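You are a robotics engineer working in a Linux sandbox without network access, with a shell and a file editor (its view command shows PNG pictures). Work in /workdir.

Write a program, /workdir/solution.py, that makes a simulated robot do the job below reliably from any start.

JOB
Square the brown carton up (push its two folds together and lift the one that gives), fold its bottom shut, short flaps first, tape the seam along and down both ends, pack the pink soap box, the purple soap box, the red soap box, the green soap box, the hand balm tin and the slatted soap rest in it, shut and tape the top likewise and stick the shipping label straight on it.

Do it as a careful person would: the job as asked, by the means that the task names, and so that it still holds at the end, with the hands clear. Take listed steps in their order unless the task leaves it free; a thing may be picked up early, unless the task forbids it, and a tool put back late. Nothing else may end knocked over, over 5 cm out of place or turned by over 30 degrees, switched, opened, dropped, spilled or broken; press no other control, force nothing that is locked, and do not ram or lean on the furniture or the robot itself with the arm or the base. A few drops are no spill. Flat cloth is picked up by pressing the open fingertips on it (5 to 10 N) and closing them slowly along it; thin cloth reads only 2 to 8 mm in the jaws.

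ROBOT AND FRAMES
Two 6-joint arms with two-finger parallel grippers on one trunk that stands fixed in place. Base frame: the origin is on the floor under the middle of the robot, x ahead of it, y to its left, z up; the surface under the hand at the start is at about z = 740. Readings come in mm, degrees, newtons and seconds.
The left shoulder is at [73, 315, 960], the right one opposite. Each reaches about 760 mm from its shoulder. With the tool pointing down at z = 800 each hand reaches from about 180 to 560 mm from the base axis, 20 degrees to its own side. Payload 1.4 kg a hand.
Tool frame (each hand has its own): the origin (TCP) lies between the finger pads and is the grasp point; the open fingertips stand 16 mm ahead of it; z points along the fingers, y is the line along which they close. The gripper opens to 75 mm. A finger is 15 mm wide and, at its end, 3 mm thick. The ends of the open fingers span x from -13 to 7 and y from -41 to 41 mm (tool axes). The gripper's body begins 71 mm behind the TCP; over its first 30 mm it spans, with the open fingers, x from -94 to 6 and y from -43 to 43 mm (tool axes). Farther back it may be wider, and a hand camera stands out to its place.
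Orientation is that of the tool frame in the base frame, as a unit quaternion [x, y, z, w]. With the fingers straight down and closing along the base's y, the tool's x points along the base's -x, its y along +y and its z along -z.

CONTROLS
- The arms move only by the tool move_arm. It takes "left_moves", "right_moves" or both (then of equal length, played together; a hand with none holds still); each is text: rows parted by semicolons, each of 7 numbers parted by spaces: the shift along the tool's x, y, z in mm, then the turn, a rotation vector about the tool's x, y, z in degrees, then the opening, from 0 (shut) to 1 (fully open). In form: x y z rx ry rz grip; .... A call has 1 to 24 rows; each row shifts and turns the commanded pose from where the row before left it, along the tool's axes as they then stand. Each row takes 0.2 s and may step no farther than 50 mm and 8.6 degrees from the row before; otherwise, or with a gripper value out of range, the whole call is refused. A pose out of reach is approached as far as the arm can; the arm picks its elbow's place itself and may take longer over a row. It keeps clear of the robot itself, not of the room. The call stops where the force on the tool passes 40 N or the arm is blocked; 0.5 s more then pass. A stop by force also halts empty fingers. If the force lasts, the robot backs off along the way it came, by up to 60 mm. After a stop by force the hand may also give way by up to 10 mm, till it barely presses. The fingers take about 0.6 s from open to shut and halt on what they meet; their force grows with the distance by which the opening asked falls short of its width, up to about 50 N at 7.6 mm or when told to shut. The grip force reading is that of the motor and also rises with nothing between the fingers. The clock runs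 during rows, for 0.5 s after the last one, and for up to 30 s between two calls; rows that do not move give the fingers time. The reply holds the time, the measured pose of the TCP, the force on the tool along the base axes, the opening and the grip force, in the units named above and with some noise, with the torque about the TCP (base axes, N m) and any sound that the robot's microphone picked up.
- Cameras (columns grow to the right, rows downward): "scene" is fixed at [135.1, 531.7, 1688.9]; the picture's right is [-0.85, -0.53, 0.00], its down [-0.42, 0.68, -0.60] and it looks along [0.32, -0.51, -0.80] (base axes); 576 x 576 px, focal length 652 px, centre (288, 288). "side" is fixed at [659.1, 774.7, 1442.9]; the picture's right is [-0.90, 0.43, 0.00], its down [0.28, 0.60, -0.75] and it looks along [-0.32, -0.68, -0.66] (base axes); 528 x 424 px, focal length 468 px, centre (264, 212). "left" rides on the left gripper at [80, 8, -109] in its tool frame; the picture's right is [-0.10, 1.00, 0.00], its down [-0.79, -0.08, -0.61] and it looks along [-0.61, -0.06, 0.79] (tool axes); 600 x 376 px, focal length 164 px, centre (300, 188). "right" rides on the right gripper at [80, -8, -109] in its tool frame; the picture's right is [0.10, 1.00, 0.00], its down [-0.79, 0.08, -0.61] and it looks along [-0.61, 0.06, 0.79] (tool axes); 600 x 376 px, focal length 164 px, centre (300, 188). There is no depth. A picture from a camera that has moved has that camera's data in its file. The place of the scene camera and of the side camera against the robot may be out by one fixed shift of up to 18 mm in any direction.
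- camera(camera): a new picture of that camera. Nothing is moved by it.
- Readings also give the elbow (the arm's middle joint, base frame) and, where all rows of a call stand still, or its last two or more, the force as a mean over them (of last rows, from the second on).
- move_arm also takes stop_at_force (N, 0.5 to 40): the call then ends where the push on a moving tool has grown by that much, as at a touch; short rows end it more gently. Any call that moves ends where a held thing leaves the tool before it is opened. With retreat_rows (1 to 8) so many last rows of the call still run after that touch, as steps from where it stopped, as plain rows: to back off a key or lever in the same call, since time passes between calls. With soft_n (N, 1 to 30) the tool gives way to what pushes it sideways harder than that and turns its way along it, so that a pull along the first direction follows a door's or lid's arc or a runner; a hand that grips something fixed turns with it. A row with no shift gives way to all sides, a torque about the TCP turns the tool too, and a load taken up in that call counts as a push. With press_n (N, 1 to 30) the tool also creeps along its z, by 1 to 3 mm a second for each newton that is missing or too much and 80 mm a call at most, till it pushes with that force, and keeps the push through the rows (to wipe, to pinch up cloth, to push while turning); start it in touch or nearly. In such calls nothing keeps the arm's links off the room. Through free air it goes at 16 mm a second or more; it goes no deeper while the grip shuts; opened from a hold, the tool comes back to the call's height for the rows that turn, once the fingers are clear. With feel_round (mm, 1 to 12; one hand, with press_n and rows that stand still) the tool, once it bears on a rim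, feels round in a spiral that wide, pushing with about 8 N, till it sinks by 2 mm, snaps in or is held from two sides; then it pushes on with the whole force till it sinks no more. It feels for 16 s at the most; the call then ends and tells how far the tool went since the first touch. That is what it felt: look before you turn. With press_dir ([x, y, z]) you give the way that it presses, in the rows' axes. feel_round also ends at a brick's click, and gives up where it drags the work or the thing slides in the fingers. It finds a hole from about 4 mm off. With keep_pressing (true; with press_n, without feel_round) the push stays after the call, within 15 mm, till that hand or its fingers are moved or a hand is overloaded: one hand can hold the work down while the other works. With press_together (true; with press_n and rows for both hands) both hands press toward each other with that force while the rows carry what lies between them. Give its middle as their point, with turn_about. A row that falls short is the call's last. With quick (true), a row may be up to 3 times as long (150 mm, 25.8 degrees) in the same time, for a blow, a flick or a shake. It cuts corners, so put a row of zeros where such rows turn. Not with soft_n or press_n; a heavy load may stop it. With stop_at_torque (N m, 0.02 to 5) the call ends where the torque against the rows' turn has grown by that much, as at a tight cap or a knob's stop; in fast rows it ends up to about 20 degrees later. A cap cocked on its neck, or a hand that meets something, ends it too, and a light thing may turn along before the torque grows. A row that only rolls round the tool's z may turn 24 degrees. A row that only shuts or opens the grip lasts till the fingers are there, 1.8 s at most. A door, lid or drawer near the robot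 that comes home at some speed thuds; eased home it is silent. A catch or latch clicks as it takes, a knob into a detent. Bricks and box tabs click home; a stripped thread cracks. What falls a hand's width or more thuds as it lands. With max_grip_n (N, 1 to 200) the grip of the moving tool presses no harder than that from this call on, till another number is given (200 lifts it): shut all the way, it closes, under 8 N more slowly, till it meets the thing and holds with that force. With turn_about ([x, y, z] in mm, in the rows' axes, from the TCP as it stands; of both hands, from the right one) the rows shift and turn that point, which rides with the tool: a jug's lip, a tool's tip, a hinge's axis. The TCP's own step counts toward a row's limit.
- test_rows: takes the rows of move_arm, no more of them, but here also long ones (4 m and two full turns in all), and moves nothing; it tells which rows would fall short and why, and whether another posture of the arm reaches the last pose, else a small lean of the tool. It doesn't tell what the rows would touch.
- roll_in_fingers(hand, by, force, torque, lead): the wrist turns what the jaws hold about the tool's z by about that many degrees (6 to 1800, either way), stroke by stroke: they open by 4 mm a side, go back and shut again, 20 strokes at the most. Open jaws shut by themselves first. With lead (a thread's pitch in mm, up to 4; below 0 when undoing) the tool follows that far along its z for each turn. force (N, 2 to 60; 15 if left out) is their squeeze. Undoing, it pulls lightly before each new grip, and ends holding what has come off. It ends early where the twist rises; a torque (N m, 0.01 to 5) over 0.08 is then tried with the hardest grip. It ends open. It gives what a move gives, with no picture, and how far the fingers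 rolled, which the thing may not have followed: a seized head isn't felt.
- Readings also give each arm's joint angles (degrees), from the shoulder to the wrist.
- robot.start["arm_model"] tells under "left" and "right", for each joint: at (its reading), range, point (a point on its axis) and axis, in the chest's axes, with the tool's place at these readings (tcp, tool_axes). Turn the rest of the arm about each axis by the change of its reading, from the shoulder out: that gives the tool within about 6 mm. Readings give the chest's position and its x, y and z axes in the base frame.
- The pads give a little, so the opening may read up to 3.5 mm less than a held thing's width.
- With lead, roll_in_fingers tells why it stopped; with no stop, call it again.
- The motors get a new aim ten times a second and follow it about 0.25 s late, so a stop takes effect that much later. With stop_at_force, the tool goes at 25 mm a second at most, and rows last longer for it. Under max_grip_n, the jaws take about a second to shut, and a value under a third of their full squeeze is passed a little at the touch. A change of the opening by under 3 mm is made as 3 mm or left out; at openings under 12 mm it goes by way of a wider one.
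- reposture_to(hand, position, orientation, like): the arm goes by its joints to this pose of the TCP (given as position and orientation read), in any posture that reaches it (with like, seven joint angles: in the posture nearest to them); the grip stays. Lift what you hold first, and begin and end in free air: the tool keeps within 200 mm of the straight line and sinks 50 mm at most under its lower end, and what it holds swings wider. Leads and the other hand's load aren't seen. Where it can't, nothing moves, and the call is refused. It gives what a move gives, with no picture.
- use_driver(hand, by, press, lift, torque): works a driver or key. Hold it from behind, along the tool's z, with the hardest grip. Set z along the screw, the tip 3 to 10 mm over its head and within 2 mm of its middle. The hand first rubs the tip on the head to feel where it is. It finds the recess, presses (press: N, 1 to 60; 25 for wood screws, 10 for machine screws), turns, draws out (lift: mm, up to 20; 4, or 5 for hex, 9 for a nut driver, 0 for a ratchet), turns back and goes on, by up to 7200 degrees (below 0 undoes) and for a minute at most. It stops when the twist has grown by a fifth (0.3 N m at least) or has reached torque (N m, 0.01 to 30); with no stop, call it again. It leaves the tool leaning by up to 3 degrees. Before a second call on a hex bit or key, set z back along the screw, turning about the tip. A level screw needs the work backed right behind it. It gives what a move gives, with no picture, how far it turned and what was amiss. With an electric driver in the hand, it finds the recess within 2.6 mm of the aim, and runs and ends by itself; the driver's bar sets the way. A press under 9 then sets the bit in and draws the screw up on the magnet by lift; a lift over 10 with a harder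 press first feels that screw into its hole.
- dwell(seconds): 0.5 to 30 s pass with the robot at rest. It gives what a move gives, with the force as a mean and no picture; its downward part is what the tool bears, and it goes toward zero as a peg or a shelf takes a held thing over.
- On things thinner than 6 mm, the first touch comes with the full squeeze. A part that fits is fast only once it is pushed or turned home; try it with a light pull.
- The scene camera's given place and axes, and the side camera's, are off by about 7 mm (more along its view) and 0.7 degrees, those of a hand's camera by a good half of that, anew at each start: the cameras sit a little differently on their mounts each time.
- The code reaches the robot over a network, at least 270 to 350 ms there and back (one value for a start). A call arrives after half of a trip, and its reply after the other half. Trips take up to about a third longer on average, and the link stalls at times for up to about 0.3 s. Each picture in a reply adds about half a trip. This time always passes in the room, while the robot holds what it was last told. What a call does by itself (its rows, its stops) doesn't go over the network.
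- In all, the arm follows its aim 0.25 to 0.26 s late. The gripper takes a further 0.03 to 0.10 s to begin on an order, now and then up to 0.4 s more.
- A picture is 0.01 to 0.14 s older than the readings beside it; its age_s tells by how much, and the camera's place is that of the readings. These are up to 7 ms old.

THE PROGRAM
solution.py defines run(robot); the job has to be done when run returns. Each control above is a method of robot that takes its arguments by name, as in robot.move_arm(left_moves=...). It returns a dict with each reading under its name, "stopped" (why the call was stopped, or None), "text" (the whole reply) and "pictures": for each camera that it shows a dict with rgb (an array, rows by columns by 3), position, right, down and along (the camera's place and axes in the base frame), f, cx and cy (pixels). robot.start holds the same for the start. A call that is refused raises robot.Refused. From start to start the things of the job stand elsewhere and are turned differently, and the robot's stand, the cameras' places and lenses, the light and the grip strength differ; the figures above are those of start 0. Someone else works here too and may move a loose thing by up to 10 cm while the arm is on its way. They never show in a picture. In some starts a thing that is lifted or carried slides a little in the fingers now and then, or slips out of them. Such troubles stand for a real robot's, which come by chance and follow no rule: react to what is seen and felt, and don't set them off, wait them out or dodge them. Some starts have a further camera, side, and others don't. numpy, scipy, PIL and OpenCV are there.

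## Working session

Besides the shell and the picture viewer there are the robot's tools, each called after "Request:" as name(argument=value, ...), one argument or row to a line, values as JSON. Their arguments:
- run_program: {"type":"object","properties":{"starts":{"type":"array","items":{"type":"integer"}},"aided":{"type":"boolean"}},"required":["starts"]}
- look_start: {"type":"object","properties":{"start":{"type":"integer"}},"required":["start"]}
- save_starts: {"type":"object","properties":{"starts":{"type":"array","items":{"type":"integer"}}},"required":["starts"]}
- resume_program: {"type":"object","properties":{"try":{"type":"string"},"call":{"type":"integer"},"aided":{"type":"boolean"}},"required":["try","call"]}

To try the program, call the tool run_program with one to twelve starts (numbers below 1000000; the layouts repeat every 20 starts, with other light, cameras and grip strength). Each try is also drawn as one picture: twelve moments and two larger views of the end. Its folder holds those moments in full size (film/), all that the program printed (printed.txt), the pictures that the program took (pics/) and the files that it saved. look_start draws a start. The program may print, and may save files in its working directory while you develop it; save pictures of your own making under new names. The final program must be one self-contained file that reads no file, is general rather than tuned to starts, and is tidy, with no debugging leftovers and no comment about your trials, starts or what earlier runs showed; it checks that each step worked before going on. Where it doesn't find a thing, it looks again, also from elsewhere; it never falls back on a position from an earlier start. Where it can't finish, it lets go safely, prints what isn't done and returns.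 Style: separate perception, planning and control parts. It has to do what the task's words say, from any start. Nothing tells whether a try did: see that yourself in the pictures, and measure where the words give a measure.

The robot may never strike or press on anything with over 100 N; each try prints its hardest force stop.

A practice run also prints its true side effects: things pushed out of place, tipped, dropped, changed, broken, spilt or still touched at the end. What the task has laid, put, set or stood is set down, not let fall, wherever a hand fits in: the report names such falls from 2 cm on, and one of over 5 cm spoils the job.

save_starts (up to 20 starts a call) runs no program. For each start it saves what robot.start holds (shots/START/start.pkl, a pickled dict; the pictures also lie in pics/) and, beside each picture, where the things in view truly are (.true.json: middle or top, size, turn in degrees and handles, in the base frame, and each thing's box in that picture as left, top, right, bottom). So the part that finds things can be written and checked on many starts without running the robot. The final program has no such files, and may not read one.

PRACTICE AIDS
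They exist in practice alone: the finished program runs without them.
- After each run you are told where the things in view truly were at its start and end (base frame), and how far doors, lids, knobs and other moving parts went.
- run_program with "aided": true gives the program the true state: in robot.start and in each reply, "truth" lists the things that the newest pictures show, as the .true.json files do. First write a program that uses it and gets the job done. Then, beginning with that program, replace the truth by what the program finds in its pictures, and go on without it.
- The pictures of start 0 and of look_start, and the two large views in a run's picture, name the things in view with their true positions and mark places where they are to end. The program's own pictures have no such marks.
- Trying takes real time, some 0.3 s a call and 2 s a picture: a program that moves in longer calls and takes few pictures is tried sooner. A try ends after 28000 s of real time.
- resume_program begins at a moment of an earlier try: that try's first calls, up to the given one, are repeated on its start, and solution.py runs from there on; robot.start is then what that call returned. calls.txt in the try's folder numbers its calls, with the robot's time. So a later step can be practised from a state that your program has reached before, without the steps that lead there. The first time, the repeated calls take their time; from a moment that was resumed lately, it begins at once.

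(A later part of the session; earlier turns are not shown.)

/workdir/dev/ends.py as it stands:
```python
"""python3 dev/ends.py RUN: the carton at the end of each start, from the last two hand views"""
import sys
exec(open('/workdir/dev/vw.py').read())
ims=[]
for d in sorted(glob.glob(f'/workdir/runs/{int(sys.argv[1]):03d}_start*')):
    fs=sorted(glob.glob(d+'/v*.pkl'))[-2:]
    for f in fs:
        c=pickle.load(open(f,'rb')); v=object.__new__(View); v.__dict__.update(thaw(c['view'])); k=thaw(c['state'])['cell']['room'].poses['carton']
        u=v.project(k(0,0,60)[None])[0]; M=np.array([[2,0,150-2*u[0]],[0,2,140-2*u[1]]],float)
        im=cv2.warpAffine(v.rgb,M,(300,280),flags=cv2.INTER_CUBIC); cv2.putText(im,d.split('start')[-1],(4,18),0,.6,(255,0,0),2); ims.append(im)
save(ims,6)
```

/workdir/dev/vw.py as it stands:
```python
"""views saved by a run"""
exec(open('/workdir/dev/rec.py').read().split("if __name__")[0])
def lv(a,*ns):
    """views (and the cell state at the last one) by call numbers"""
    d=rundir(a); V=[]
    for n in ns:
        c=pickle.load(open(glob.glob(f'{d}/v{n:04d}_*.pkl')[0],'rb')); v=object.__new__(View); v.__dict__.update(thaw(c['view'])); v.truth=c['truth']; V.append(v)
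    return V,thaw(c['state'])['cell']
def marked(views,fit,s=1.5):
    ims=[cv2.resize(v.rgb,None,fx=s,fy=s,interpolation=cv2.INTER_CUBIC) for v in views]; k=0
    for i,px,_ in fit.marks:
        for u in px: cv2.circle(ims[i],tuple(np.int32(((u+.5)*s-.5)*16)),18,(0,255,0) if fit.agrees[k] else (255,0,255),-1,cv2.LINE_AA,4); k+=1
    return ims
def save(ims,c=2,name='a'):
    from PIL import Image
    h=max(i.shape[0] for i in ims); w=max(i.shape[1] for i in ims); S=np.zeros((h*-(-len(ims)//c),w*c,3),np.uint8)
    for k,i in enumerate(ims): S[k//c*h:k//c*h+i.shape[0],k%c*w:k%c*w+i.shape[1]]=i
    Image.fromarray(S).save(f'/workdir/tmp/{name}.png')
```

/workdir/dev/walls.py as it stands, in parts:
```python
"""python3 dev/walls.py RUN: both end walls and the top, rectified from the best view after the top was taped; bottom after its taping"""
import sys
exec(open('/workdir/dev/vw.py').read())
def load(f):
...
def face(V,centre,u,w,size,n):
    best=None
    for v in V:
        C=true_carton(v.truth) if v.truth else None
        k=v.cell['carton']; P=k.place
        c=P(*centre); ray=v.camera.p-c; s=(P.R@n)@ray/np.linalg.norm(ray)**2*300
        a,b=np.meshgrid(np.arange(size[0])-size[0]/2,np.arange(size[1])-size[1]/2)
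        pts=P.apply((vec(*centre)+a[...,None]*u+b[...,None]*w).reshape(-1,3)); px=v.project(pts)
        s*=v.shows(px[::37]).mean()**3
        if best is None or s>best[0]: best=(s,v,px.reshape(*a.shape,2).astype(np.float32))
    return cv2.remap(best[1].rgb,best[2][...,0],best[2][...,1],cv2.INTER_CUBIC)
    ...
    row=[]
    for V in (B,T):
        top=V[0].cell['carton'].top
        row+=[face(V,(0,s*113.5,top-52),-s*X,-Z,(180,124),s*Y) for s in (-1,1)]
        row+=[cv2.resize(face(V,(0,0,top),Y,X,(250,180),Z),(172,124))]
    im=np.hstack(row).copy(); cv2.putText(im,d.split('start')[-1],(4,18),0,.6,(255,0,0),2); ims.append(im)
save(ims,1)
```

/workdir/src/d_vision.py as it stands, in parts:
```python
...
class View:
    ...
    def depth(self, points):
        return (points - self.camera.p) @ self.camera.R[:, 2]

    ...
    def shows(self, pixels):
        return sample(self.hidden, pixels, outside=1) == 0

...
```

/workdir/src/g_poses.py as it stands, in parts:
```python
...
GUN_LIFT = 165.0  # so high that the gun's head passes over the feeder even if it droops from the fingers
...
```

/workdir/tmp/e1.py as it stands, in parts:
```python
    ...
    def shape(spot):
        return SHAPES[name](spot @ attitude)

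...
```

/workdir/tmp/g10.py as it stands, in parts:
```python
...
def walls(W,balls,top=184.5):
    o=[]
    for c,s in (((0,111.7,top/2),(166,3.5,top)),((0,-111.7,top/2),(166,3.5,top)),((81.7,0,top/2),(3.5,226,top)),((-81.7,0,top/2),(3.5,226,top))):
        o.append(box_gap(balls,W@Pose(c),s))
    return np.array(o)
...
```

View /workdir/tmp/a.png

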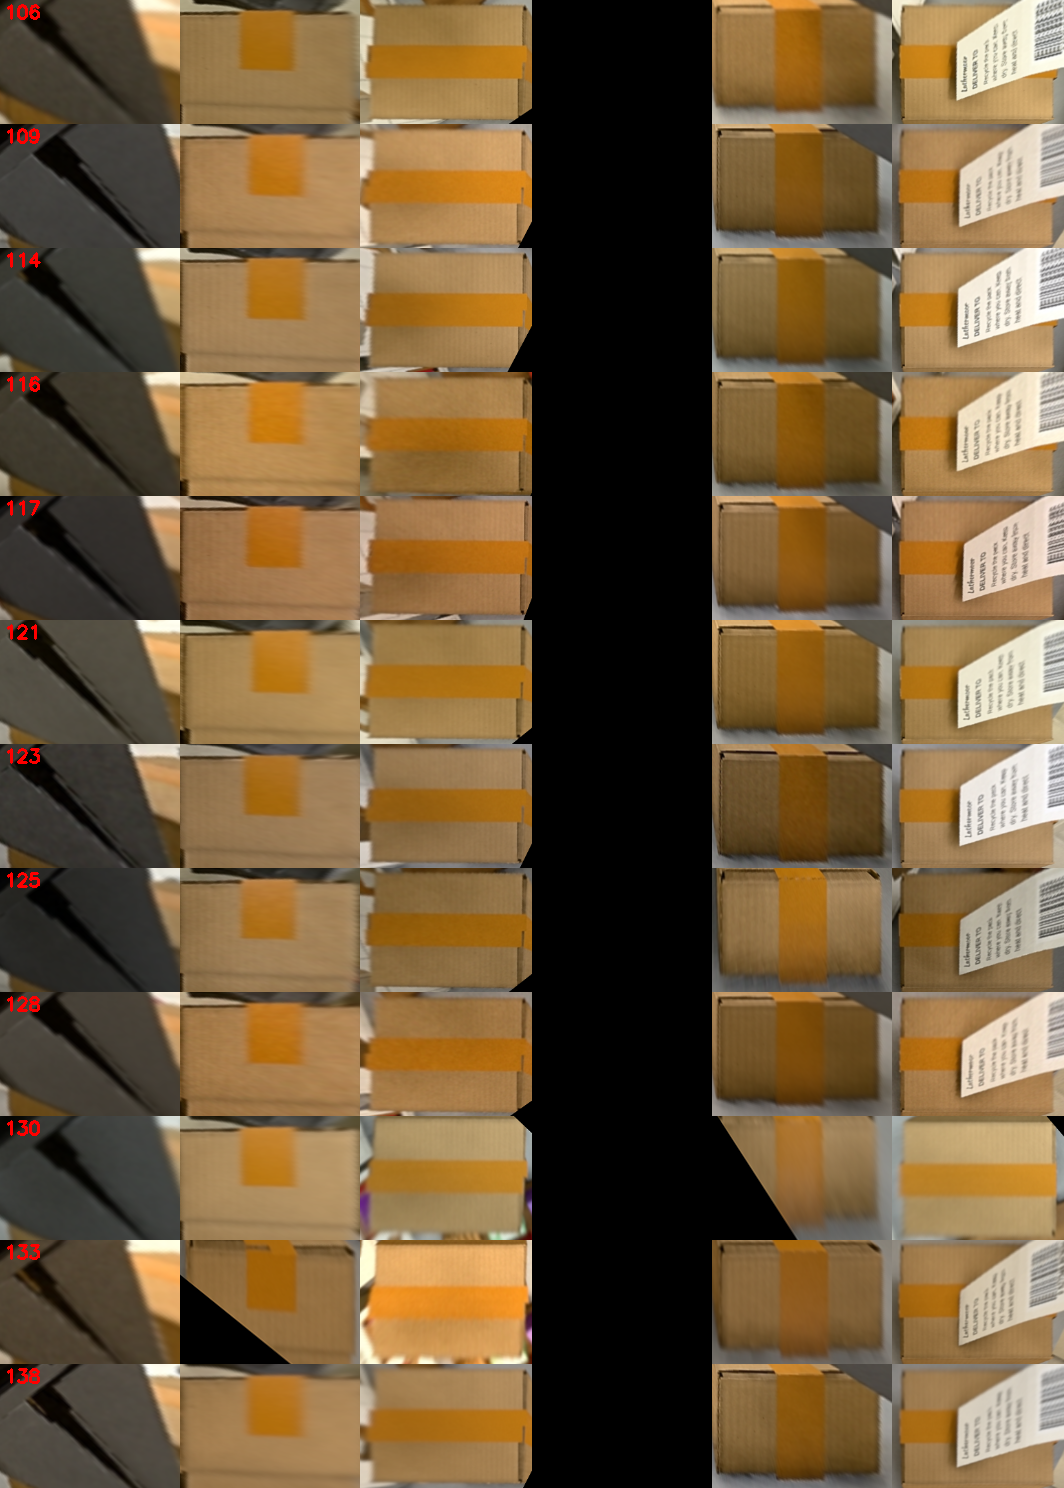

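```bash
cd /workdir; python3 -c "
from PIL import Image
import glob
fs=sorted(glob.glob('runs/091_start*/film.png'))
im=Image.open(fs[0]); print(im.size); print(sorted(glob.glob('runs/091_start106/film/*')))
im.save('tmp/a.png')"
```

```text
(1280, 1000)
['runs/091_start106/film/00_0s.png', 'runs/091_start106/film/01_247s.png', 'runs/091_start106/film/02_442s.png', 'runs/091_start106/film/03_589s.png', 'runs/091_start106/film/04_942s.png', 'runs/091_start106/film/05_1076s.png', 'runs/091_start106/film/06_1177s.png', 'runs/091_start106/film/07_1196s.png', 'runs/091_start106/film/08_1206s.png', 'runs/091_start106/film/09_1280s.png', 'runs/091_start106/film/10_1368s.png', 'runs/091_start106/film/11_1451s.png']
```

View /workdir/tmp/a.png

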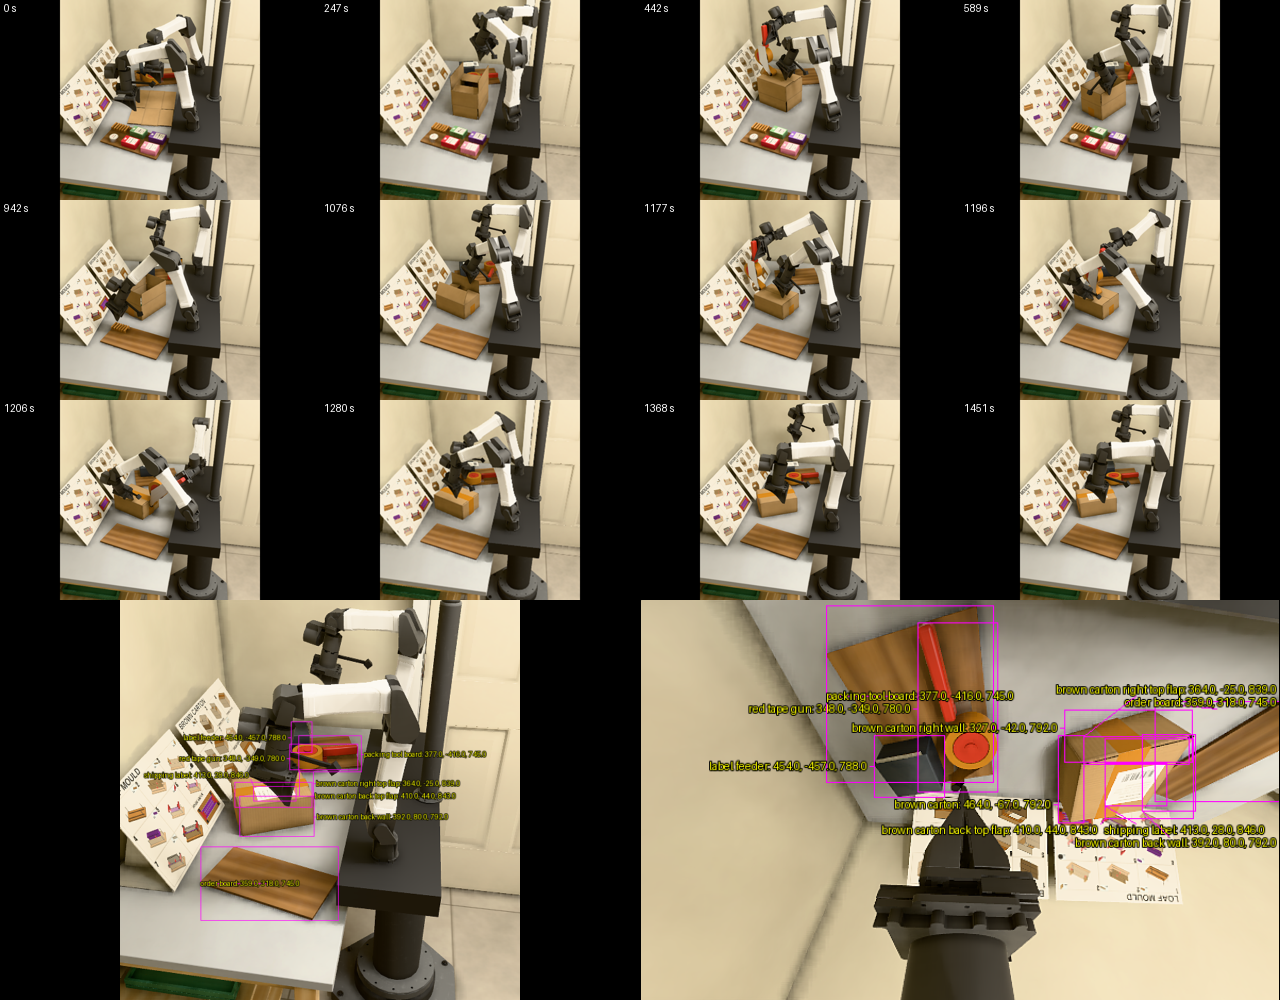

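```bash
cd /workdir; python3 - <<'E'
s=open('dev/walls.py').read()
s=s.replace("s*=v.shows(px[::37]).mean()**3","s=max(s,0)*(v.shows(px[::37])&(v.depth(pts[::37])>60)).mean()**3+1e-6*(v is V[-1])")
s=s.replace("""    for V in (B,T):
        top=V[0].cell['carton'].top
        row+=[face(V,(0,s*113.5,top-52),-s*X,-Z,(180,124),s*Y) for s in (-1,1)]
        row+=[cv2.resize(face(V,(0,0,top),Y,X,(250,180),Z),(172,124))]
""","""    for V,s in ((B,1),(T[:3],1),(T[-2:],-1)):
        top=V[0].cell['carton'].top
        row+=[face(V,(0,s*113.5,top-52),-s*X,-Z,(180,124),s*Y)]
        if V is B or s<0: row+=[cv2.resize(face(V,(0,0,top),Y,X,(250,180),Z),(172,124))]
""").replace("save(ims,1)","save(ims,2)")
open('dev/walls.py','w').write(s)
E
python3 dev/walls.py 91
```

```text
(no output)
```

View /workdir/tmp/a.png

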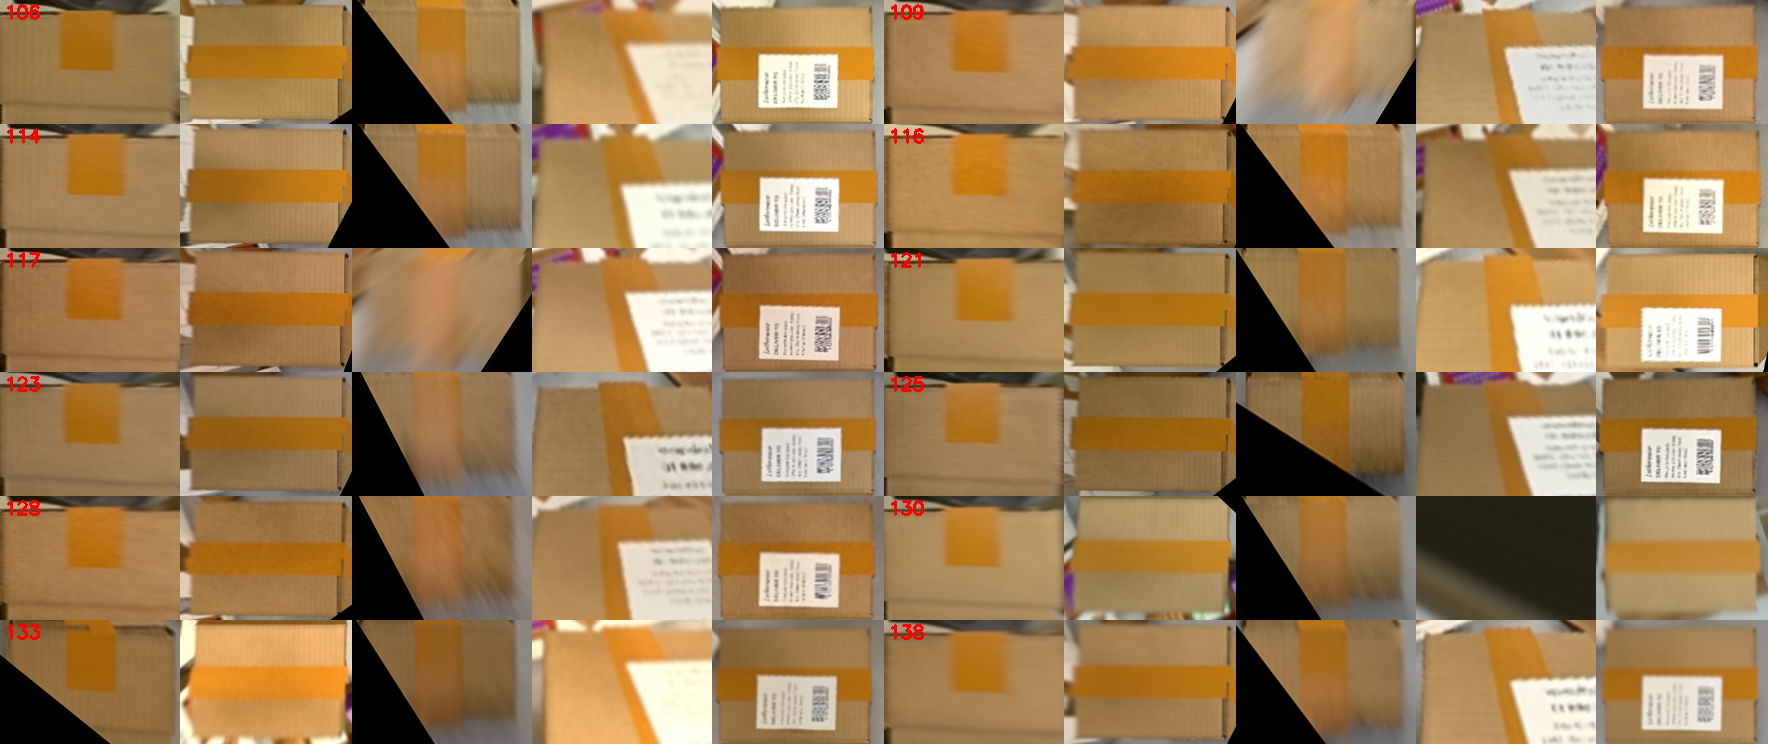

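```bash
cd /workdir; cat > tmp/t.py <<'E'
exec(open('/workdir/dev/vw.py').read())
from PIL import Image
ims=[]
for d in sorted(glob.glob('runs/091_start*')):
    im=np.array(Image.open(sorted(glob.glob(d+'/film/*.png'))[-1]).convert('RGB')); h,w=im.shape[:2]
    im=cv2.resize(im[int(h*.25):int(h*.75),int(w*.15):int(w*.65)],(400,400),interpolation=cv2.INTER_CUBIC); cv2.putText(im,d.split('start')[-1],(4,18),0,.6,(255,0,0),2); ims.append(im)
save(ims,4)
E
python3 tmp/t.py
```

```text
(no output)
```

View /workdir/tmp/a.png

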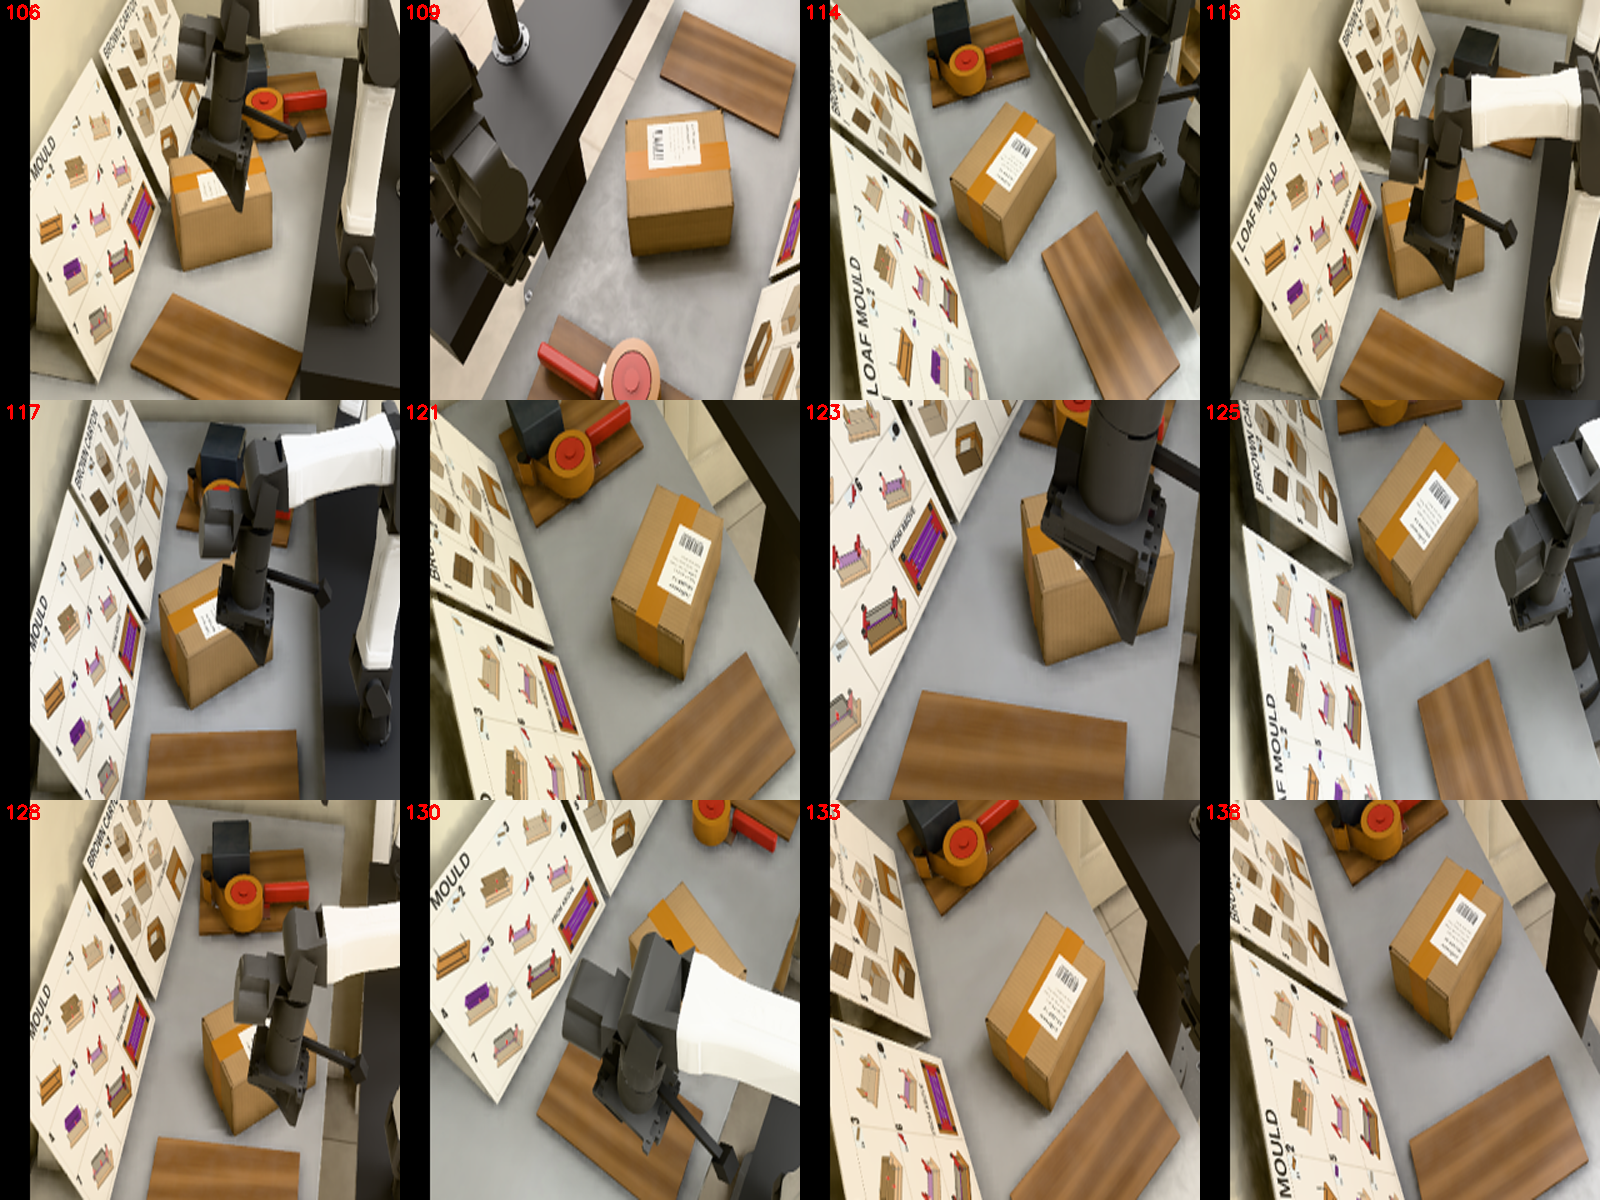

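```bash
cd /workdir; ./mk
```

```text
(no output)
```

Request:
run_program(
  starts=[200,202,204,206,207,210,211,212,215,216,217,219],
)

```text
start 200: the program ran to its end; ended at 1115 s after 544 calls; force stops 0; side effects: none; picture: runs/093_start200/film.png
truly, at the start (base frame, mm): brown carton middle [391.0, 51.0, 742.0], turned -97.0 degrees; pink soap box middle [347.0, 330.0, 766.0], turned -83.0 degrees; brown carton inside top [347.0, 57.0, 823.0], turned -97.0 degrees; purple soap box middle [353.0, 240.0, 766.0], turned -85.0 degrees; red soap box middle [459.0, 338.0, 766.0], turned -87.0 degrees; green soap box middle [466.0, 249.0, 766.0], turned -89.0 degrees; hand balm tin middle [559.0, 348.0, 763.0], turned -86.0 degrees; slatted soap rest middle [582.0, 257.0, 760.0], turned 4.0 degrees; shipping label middle [484.0, -468.0, 826.0], turned -102.0 degrees; brown carton back bottom flap middle [280.0, -96.0, 751.0], turned to 0.0 degrees (shut 90.0, open 0.0); brown carton back wall middle [371.0, -107.0, 751.0], turned to 178.0 degrees (shut 90.0, open 0.0); brown carton front bottom flap middle [301.0, 63.0, 742.0], turned to 0.0 degrees (shut 90.0, open 0.0); order board middle [463.0, 293.0, 745.0], turned -86.0 degrees; brown carton left bottom flap middle [308.0, 92.0, 748.0], turned to 0.0 degrees (shut 90.0, open 0.0); brown carton left wall middle [395.0, 81.0, 748.0], turned to 2.0 degrees (shut 90.0, open 0.0); brown carton back top flap middle [462.0, -119.0, 751.0], turned to 0.0 degrees (shut 90.0, open 0.0)
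truly, at the end (base frame, mm): brown carton middle [462.0, -68.0, 792.0], turned -152.0 degrees; pink soap box middle [468.0, 26.0, 763.0], turned -64.0 degrees; purple soap box middle [384.0, -25.0, 763.0], turned 116.0 degrees; red soap box middle [468.0, 25.0, 794.0], turned -63.0 degrees; green soap box middle [386.0, -24.0, 794.0], turned 117.0 degrees; hand balm tin middle [477.0, 32.0, 821.0], turned -50.0 degrees; slatted soap rest middle [385.0, -24.0, 819.0], turned -153.0 degrees; shipping label middle [406.0, 32.0, 845.0], turned -63.0 degrees; red tape gun middle [477.0, -325.0, 780.0], turned -12.0 degrees; packing tool board middle [464.0, -400.0, 745.0], turned -102.0 degrees; order board middle [463.0, 293.0, 745.0], turned -86.0 degrees; label feeder middle [510.0, -474.0, 788.0], turned -102.0 degrees; brown carton back wall middle [385.0, 77.0, 792.0], turned to 90.1 degrees (shut 90.0, open 0.0); brown carton right top flap middle [361.0, -29.0, 839.0], turned to 89.9 degrees (shut 90.0, open 0.0); brown carton back top flap middle [404.0, 41.0, 843.0], turned to 90.2 degrees (shut 90.0, open 0.0); brown carton right wall middle [325.0, -48.0, 792.0], turned to 89.9 degrees (shut 90.0, open 0.0)
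truly, parts that move: brown carton back bottom flap turns from 90 (shut) to 0 (open) degrees: 0 at the start, -19.3 to 90.4 on the way, 90 at the end; brown carton back wall turns from 90 (shut) to 0 (open) degrees: 178 at the start, 45 to 178 on the way, 90.1 at the end; brown carton front bottom flap turns from 90 (shut) to 0 (open) degrees: 0 at the start, -4.2 to 90.4 on the way, 90 at the end; brown carton left bottom flap turns from 90 (shut) to 0 (open) degrees: 0 at the start, 0 to 156.8 on the way, 89.7 at the end; brown carton left wall turns from 90 (shut) to 0 (open) degrees: 2 at the start, 2 to 135 on the way, 89.9 at the end; brown carton back top flap turns from 90 (shut) to 0 (open) degrees: 0 at the start, -0.4 to 90.3 on the way, 90.2 at the end; brown carton front top flap turns from 90 (shut) to 0 (open) degrees: 0 at the start, -4.6 to 90.3 on the way, 90.2 at the end; brown carton right wall turns from 90 (shut) to 0 (open) degrees: 2 at the start, 2 to 135 on the way, 89.9 at the end

start 202: the program ran to its end; ended at 1179 s after 572 calls; force stops 0; side effects: none; picture: runs/093_start202/film.png
truly, at the start (base frame, mm): brown carton middle [372.0, 50.0, 742.0], turned -90.0 degrees; pink soap box middle [360.0, 291.0, 766.0], turned -28.0 degrees; brown carton inside top [327.0, 50.0, 823.0], turned -90.0 degrees; purple soap box middle [437.0, 245.0, 766.0], turned -30.0 degrees; red soap box middle [418.0, 388.0, 766.0], turned -32.0 degrees; green soap box middle [495.0, 342.0, 766.0], turned -34.0 degrees; hand balm tin middle [467.0, 475.0, 763.0], turned -31.0 degrees; slatted soap rest middle [555.0, 441.0, 760.0], turned 59.0 degrees; shipping label middle [428.0, -465.0, 826.0], turned -86.0 degrees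; brown carton back bottom flap middle [281.0, -110.0, 751.0], turned to 0.0 degrees (shut 90.0, open 0.0); brown carton front bottom flap middle [281.0, 50.0, 742.0], turned to 0.0 degrees (shut 90.0, open 0.0); brown carton left bottom flap middle [285.0, 80.0, 748.0], turned to 0.0 degrees (shut 90.0, open 0.0); brown carton back wall middle [372.0, -110.0, 751.0], turned to 178.0 degrees (shut 90.0, open 0.0); brown carton left wall middle [372.0, 80.0, 748.0], turned to 2.0 degrees (shut 90.0, open 0.0); brown carton back top flap middle [463.0, -110.0, 751.0], turned to 0.0 degrees (shut 90.0, open 0.0); brown carton front top flap middle [463.0, 50.0, 742.0], turned to 0.0 degrees (shut 90.0, open 0.0)
truly, at the end (base frame, mm): brown carton middle [474.0, -52.0, 792.0], turned -152.0 degrees; pink soap box middle [480.0, 39.0, 763.0], turned -63.0 degrees; purple soap box middle [399.0, -8.0, 763.0], turned 116.0 degrees; red soap box middle [401.0, -8.0, 794.0], turned 116.0 degrees; green soap box middle [481.0, 41.0, 794.0], turned -64.0 degrees; hand balm tin middle [389.0, -15.0, 821.0], turned -169.0 degrees; slatted soap rest middle [480.0, 40.0, 819.0], turned 26.0 degrees; shipping label middle [417.0, 48.0, 846.0], turned -63.0 degrees; red tape gun middle [392.0, -332.0, 780.0], turned 4.0 degrees; packing tool board middle [388.0, -406.0, 745.0], turned -86.0 degrees; label feeder middle [454.0, -463.0, 788.0], turned -86.0 degrees; order board middle [456.0, 365.0, 745.0], turned -31.0 degrees; brown carton back wall middle [397.0, 92.0, 792.0], turned to 90.1 degrees (shut 90.0, open 0.0); brown carton back top flap middle [416.0, 56.0, 843.0], turned to 90.3 degrees (shut 90.0, open 0.0); brown carton right top flap middle [373.0, -14.0, 839.0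], turned to 90.0 degrees (shut 90.0, open 0.0); brown carton right wall middle [337.0, -33.0, 792.0], turned to 89.9 degrees (shut 90.0, open 0.0)
truly, parts that move: brown carton back bottom flap turns from 90 (shut) to 0 (open) degrees: 0 at the start, -19.4 to 90.3 on the way, 90 at the end; brown carton front bottom flap turns from 90 (shut) to 0 (open) degrees: 0 at the start, -2.9 to 90.4 on the way, 90 at the end; brown carton left bottom flap turns from 90 (shut) to 0 (open) degrees: 0 at the start, 0 to 155.5 on the way, 89.7 at the end; brown carton back wall turns from 90 (shut) to 0 (open) degrees: 178 at the start, 45 to 178 on the way, 90.1 at the end; brown carton left wall turns from 90 (shut) to 0 (open) degrees: 2 at the start, 2 to 135 on the way, 89.9 at the end; brown carton back top flap turns from 90 (shut) to 0 (open) degrees: 0 at the start, 0 to 90.3 on the way, 90.3 at the end; brown carton front top flap turns from 90 (shut) to 0 (open) degrees: 0 at the start, -5.4 to 90.3 on the way, 90.2 at the end; brown carton right wall turns from 90 (shut) to 0 (open) degrees: 2 at the start, 2 to 92.5 on the way, 89.9 at the end
pack the hand balm tin: the hand balm tin isn't in the carton

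start 204: the program ran to its end; ended at 1141 s after 561 calls; force stops 0; side effects: none; picture: runs/093_start204/film.png
truly, at the start (base frame, mm): brown carton middle [372.0, 150.0, 742.0], turned -90.0 degrees; pink soap box middle [503.0, 585.0, 766.0], turned -159.0 degrees; brown carton inside top [327.0, 150.0, 823.0], turned -90.0 degrees; purple soap box middle [418.0, 558.0, 766.0], turned -161.0 degrees; red soap box middle [538.0, 478.0, 766.0], turned -163.0 degrees; green soap box middle [452.0, 450.0, 766.0], turned -165.0 degrees; hand balm tin middle [570.0, 383.0, 763.0], turned -162.0 degrees; slatted soap rest middle [488.0, 340.0, 760.0], turned -72.0 degrees; shipping label middle [450.0, -354.0, 826.0], turned -90.0 degrees; brown carton back bottom flap middle [281.0, -10.0, 751.0], turned to 0.0 degrees (shut 90.0, open 0.0); brown carton back wall middle [372.0, -10.0, 751.0], turned to 178.0 degrees (shut 90.0, open 0.0); brown carton front bottom flap middle [281.0, 150.0, 742.0], turned to 0.0 degrees (shut 90.0, open 0.0); brown carton left bottom flap middle [285.0, 180.0, 748.0], turned to 0.0 degrees (shut 90.0, open 0.0); brown carton back top flap middle [463.0, -10.0, 751.0], turned to 0.0 degrees (shut 90.0, open 0.0); brown carton left wall middle [372.0, 180.0, 748.0], turned to 2.0 degrees (shut 90.0, open 0.0); brown carton front top flap middle [463.0, 150.0, 742.0], turned to 0.0 degrees (shut 90.0, open 0.0)
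truly, at the end (base frame, mm): brown carton middle [497.0, -58.0, 792.0], turned -140.0 degrees; pink soap box middle [479.0, 38.0, 763.0], turned 128.0 degrees; purple soap box middle [409.0, -26.0, 763.0], turned -53.0 degrees; red soap box middle [480.0, 36.0, 794.0], turned -53.0 degrees; green soap box middle [409.0, -28.0, 794.0], turned 128.0 degrees; hand balm tin middle [486.0, 40.0, 821.0], turned -113.0 degrees; slatted soap rest middle [414.0, -25.0, 819.0], turned -144.0 degrees; shipping label middle [464.0, -20.0, 845.0], turned -52.0 degrees; label feeder middle [478.0, -354.0, 788.0], turned -90.0 degrees; packing tool board middle [417.0, -292.0, 745.0], turned -90.0 degrees; red tape gun middle [417.0, -213.0, 780.0], turned 1.0 degrees; order board middle [495.0, 464.0, 745.0], turned -162.0 degrees; brown carton right wall middle [359.0, -66.0, 792.0], turned to 89.9 degrees (shut 90.0, open 0.0); brown carton right top flap middle [390.0, -40.0, 839.0], turned to 90.0 degrees (shut 90.0, open 0.0); brown carton back wall middle [393.0, 68.0, 792.0], turned to 90.1 degrees (shut 90.0, open 0.0); brown carton back top flap middle [419.0, 37.0, 843.0], turned to 90.2 degrees (shut 90.0, open 0.0)
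truly, parts that move: brown carton back bottom flap turns from 90 (shut) to 0 (open) degrees: 0 at the start, -18.6 to 90.3 on the way, 90 at the end; brown carton back wall turns from 90 (shut) to 0 (open) degrees: 178 at the start, 45 to 178 on the way, 90.1 at the end; brown carton front bottom flap turns from 90 (shut) to 0 (open) degrees: 0 at the start, -3.6 to 90.3 on the way, 90 at the end; brown carton left bottom flap turns from 90 (shut) to 0 (open) degrees: 0 at the start, 0 to 153.4 on the way, 89.7 at the end; brown carton back top flap turns from 90 (shut) to 0 (open) degrees: 0 at the start, -0.1 to 90.3 on the way, 90.2 at the end; brown carton left wall turns from 90 (shut) to 0 (open) degrees: 2 at the start, 2 to 135 on the way, 89.9 at the end; brown carton front top flap turns from 90 (shut) to 0 (open) degrees: 0 at the start, -6 to 90.3 on the way, 90.2 at the end; brown carton right bottom flap turns from 90 (shut) to 0 (open) degrees: -0 at the start, -0 to 156 on the way, 89.8 at the end
pack the slatted soap rest: the slatted soap rest has been moved

start 206: the program ran to its end; ended at 1185 s after 580 calls; force stops 0; side effects: none; picture: runs/093_start206/film.png
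truly, at the start (base frame, mm): brown carton middle [316.0, 65.0, 742.0], turned -87.0 degrees; pink soap box middle [261.0, 390.0, 766.0], turned -102.0 degrees; brown carton inside top [271.0, 63.0, 823.0], turned -87.0 degrees; purple soap box middle [238.0, 303.0, 766.0], turned -104.0 degrees; red soap box middle [370.0, 361.0, 766.0], turned -106.0 degrees; green soap box middle [347.0, 274.0, 766.0], turned -108.0 degrees; hand balm tin middle [467.0, 338.0, 763.0], turned -105.0 degrees; slatted soap rest middle [459.0, 245.0, 760.0], turned -15.0 degrees; shipping label middle [429.0, -464.0, 826.0], turned -72.0 degrees; brown carton left bottom flap middle [227.0, 90.0, 748.0], turned to 0.0 degrees (shut 90.0, open 0.0); brown carton front bottom flap middle [225.0, 60.0, 742.0], turned to 0.0 degrees (shut 90.0, open 0.0); brown carton left wall middle [314.0, 95.0, 748.0], turned to 2.0 degrees (shut 90.0, open 0.0); order board middle [359.0, 318.0, 745.0], turned -105.0 degrees; brown carton back bottom flap middle [234.0, -99.0, 751.0], turned to 0.0 degrees (shut 90.0, open 0.0); brown carton back wall middle [325.0, -94.0, 751.0], turned to 178.0 degrees (shut 90.0, open 0.0); brown carton left top flap middle [402.0, 100.0, 748.0], turned to 0.0 degrees (shut 90.0, open 0.0)
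truly, at the end (base frame, mm): brown carton middle [461.0, -70.0, 792.0], turned -153.0 degrees; pink soap box middle [467.0, 23.0, 763.0], turned -65.0 degrees; purple soap box middle [383.0, -26.0, 763.0], turned 115.0 degrees; red soap box middle [468.0, 24.0, 794.0], turned -65.0 degrees; green soap box middle [387.0, -25.0, 794.0], turned 115.0 degrees; slatted soap rest middle [386.0, -26.0, 819.0], turned -155.0 degrees; shipping label middle [408.0, 32.0, 845.0], turned -64.0 degrees; red tape gun middle [350.0, -343.0, 780.0], turned 19.0 degrees; order board middle [359.0, 318.0, 745.0], turned -105.0 degrees; packing tool board middle [377.0, -416.0, 745.0], turned -72.0 degrees; label feeder middle [454.0, -457.0, 788.0], turned -72.0 degrees; brown carton back wall middle [387.0, 76.0, 792.0], turned to 90.1 degrees (shut 90.0, open 0.0); brown carton back top flap middle [405.0, 40.0, 843.0], turned to 90.2 degrees (shut 90.0, open 0.0); brown carton right top flap middle [360.0, -29.0, 839.0], turned to 90.0 degrees (shut 90.0, open 0.0); brown carton right wall middle [324.0, -47.0, 792.0], turned to 89.9 degrees (shut 90.0, open 0.0); brown carton front top flap middle [442.0, -34.0, 843.0], turned to 90.2 degrees (shut 90.0, open 0.0)
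truly, parts that move: brown carton left bottom flap turns from 90 (shut) to 0 (open) degrees: 0 at the start, 0 to 157.5 on the way, 89.7 at the end; brown carton front bottom flap turns from 90 (shut) to 0 (open) degrees: 0 at the start, -3.1 to 90.4 on the way, 90 at the end; brown carton left wall turns from 90 (shut) to 0 (open) degrees: 2 at the start, 2 to 134.7 on the way, 89.9 at the end; brown carton back bottom flap turns from 90 (shut) to 0 (open) degrees: 0 at the start, -18.8 to 90.4 on the way, 90 at the end; brown carton back wall turns from 90 (shut) to 0 (open) degrees: 178 at the start, 45.3 to 178 on the way, 90.1 at the end; brown carton left top flap turns from 90 (shut) to 0 (open) degrees: 0 at the start, 0 to 90.4 on the way, 89.9 at the end; brown carton front top flap turns from 90 (shut) to 0 (open) degrees: 0 at the start, -7 to 90.3 on the way, 90.2 at the end; brown carton back top flap turns from 90 (shut) to 0 (open) degrees: 0 at the start, -0.2 to 90.3 on the way, 90.2 at the end

start 207: the program ran to its end; ended at 1273 s after 627 calls; force stops 0; side effects: none; picture: runs/093_start207/film.png
truly, at the start (base frame, mm): brown carton middle [293.0, 27.0, 742.0], turned -97.0 degrees; pink soap box middle [250.0, 331.0, 766.0], turned -78.0 degrees; brown carton inside top [248.0, 32.0, 823.0], turned -97.0 degrees; purple soap box middle [264.0, 242.0, 766.0], turned -80.0 degrees; red soap box middle [362.0, 348.0, 766.0], turned -82.0 degrees; green soap box middle [376.0, 260.0, 766.0], turned -84.0 degrees; hand balm tin middle [460.0, 366.0, 763.0], turned -81.0 degrees; slatted soap rest middle [490.0, 278.0, 760.0], turned 9.0 degrees; shipping label middle [429.0, -467.0, 826.0], turned -79.0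 degrees; brown carton left wall middle [296.0, 57.0, 748.0], turned to 2.0 degrees (shut 90.0, open 0.0); brown carton left bottom flap middle [210.0, 67.0, 748.0], turned to 0.0 degrees (shut 90.0, open 0.0); brown carton front bottom flap middle [202.0, 38.0, 742.0], turned to 0.0 degrees (shut 90.0, open 0.0); brown carton left top flap middle [383.0, 46.0, 748.0], turned to 0.0 degrees (shut 90.0, open 0.0); brown carton front top flap middle [383.0, 16.0, 742.0], turned to 0.0 degrees (shut 90.0, open 0.0); brown carton back wall middle [273.0, -132.0, 751.0], turned to 178.0 degrees (shut 90.0, open 0.0); order board middle [368.0, 304.0, 745.0], turned -81.0 degrees
truly, at the end (base frame, mm): brown carton middle [443.0, -42.0, 792.0], turned -152.0 degrees; pink soap box middle [445.0, 53.0, 763.0], turned -64.0 degrees; brown carton inside top [405.0, 30.0, 748.0], turned -152.0 degrees; purple soap box middle [368.0, 5.0, 763.0], turned 116.0 degrees; red soap box middle [445.0, 51.0, 794.0], turned -65.0 degrees; green soap box middle [369.0, 8.0, 794.0], turned 116.0 degrees; slatted soap rest middle [368.0, 6.0, 819.0], turned -154.0 degrees; shipping label middle [389.0, 55.0, 845.0], turned -64.0 degrees; red tape gun middle [365.0, -340.0, 780.0], turned 12.0 degrees; order board middle [368.0, 304.0, 745.0], turned -81.0 degrees; packing tool board middle [382.0, -413.0, 745.0], turned -79.0 degrees; label feeder middle [454.0, -462.0, 788.0], turned -79.0 degrees; brown carton back wall middle [367.0, 103.0, 792.0], turned to 90.1 degrees (shut 90.0, open 0.0); brown carton back top flap middle [386.0, 67.0, 843.0], turned to 90.2 degrees (shut 90.0, open 0.0); brown carton left top flap middle [468.0, 63.0, 839.0], turned to 89.9 degrees (shut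 90.0, open 0.0); brown carton right top flap middle [342.0, -3.0, 839.0], turned to 90.0 degrees (shut 90.0, open 0.0)
truly, parts that move: brown carton left wall turns from 90 (shut) to 0 (open) degrees: 2 at the start, 2 to 135 on the way, 89.9 at the end; brown carton left bottom flap turns from 90 (shut) to 0 (open) degrees: 0 at the start, 0 to 153.2 on the way, 89.7 at the end; brown carton front bottom flap turns from 90 (shut) to 0 (open) degrees: 0 at the start, -3.2 to 90.3 on the way, 90 at the end; brown carton left top flap turns from 90 (shut) to 0 (open) degrees: 0 at the start, 0 to 90.3 on the way, 89.9 at the end; brown carton front top flap turns from 90 (shut) to 0 (open) degrees: 0 at the start, -6.5 to 90.3 on the way, 90.2 at the end; brown carton back wall turns from 90 (shut) to 0 (open) degrees: 178 at the start, 45 to 178 on the way, 90.1 at the end; brown carton back bottom flap turns from 90 (shut) to 0 (open) degrees: 0 at the start, -18.6 to 90.4 on the way, 90 at the end; brown carton back top flap turns from 90 (shut) to 0 (open) degrees: 0 at the start, 0 to 90.3 on the way, 90.2 at the end
pack the pink soap box: a move ended early (stopped in row 1 (left hand): the held thing left the tool; the commanded pose is now the measured one)
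The pink soap box slipped out of the fingers.
pack the red soap box: the red soap box has been moved

start 210: the program ran to its end; ended at 1348 s after 642 calls; force stops 5, the hardest at 46 N; side effects: pk tools was pushed out of place; pk gun is still touched; picture: runs/093_start210/film.png
truly, at the start (base frame, mm): brown carton middle [406.0, 22.0, 742.0], turned -90.0 degrees; pink soap box middle [332.0, 313.0, 766.0], turned -84.0 degrees; brown carton inside top [361.0, 22.0, 823.0], turned -90.0 degrees; purple soap box middle [337.0, 223.0, 766.0], turned -86.0 degrees; red soap box middle [445.0, 320.0, 766.0], turned -88.0 degrees; green soap box middle [450.0, 230.0, 766.0], turned -90.0 degrees; hand balm tin middle [545.0, 328.0, 763.0], turned -87.0 degrees; slatted soap rest middle [566.0, 237.0, 760.0], turned 3.0 degrees; shipping label middle [542.0, -474.0, 826.0], turned -91.0 degrees; order board middle [447.0, 275.0, 745.0], turned -87.0 degrees; brown carton back bottom flap middle [314.0, -138.0, 751.0], turned to 0.0 degrees (shut 90.0, open 0.0); brown carton front bottom flap middle [314.0, 22.0, 742.0], turned to 0.0 degrees (shut 90.0, open 0.0); brown carton left bottom flap middle [318.0, 52.0, 748.0], turned to 0.0 degrees (shut 90.0, open 0.0); brown carton back wall middle [406.0, -138.0, 751.0], turned to 178.0 degrees (shut 90.0, open 0.0); brown carton left wall middle [406.0, 52.0, 748.0], turned to 2.0 degrees (shut 90.0, open 0.0); brown carton back top flap middle [497.0, -138.0, 751.0], turned to 0.0 degrees (shut 90.0, open 0.0)
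truly, at the end (base frame, mm): brown carton middle [392.0, -64.0, 792.0], turned 146.0 degrees; pink soap box middle [473.0, -21.0, 763.0], turned -126.0 degrees; purple soap box middle [394.0, 25.0, 763.0], turned 55.0 degrees; red soap box middle [396.0, 26.0, 794.0], turned 54.0 degrees; green soap box middle [471.0, -21.0, 794.0], turned -126.0 degrees; hand balm tin middle [386.0, 32.0, 821.0], turned 69.0 degrees; slatted soap rest middle [474.0, -24.0, 819.0], turned -35.0 degrees; shipping label middle [574.0, -315.0, 820.0], turned -43.0 degrees; red tape gun middle [506.0, -333.0, 835.0], turned -1.0 degrees; packing tool board middle [547.0, -379.0, 745.0], turned -90.0 degrees; label feeder middle [636.0, -431.0, 788.0], turned -85.0 degrees; brown carton left wall middle [530.0, -59.0, 792.0], turned to 89.9 degrees (shut 90.0, open 0.0); brown carton front top flap middle [415.0, -30.0, 843.0], turned to 90.3 degrees (shut 90.0, open 0.0); brown carton left top flap middle [497.0, -36.0, 839.0], turned to 90.0 degrees (shut 90.0, open 0.0); brown carton front bottom flap middle [415.0, -30.0, 742.0], turned to 90.0 degrees (shut 90.0, open 0.0); brown carton left bottom flap middle [497.0, -36.0, 745.0], turned to 89.7 degrees (shut 90.0, open 0.0)
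truly, parts that move: brown carton back bottom flap turns from 90 (shut) to 0 (open) degrees: 0 at the start, -14.1 to 90.3 on the way, 90 at the end; brown carton front bottom flap turns from 90 (shut) to 0 (open) degrees: 0 at the start, -3.3 to 90.4 on the way, 90 at the end; brown carton left bottom flap turns from 90 (shut) to 0 (open) degrees: 0 at the start, 0 to 154.6 on the way, 89.7 at the end; brown carton back wall turns from 90 (shut) to 0 (open) degrees: 178 at the start, 45 to 178 on the way, 90.1 at the end; brown carton left wall turns from 90 (shut) to 0 (open) degrees: 2 at the start, 2 to 135 on the way, 89.9 at the end; brown carton back top flap turns from 90 (shut) to 0 (open) degrees: 0 at the start, -0.4 to 90.3 on the way, 90.3 at the end; brown carton right wall turns from 90 (shut) to 0 (open) degrees: 2 at the start, 2 to 135 on the way, 89.9 at the end; brown carton right bottom flap turns from 90 (shut) to 0 (open) degrees: -0 at the start, -0 to 154.7 on the way, 89.7 at the end
pack the pink soap box: a move ended early (stopped in row 1 (left hand): the held thing left the tool; the commanded pose is now the measured one)
The pink soap box slipped out of the fingers.
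pack the slatted soap rest: a move ended early (stopped in row 7 (left hand): the held thing left the tool; the commanded pose is now the measured one)
The slatted soap rest slipped out of the fingers.
return gun: a move ended early (stopped in row 6 (right hand): the held thing left the tool; the commanded pose is now the measured one)
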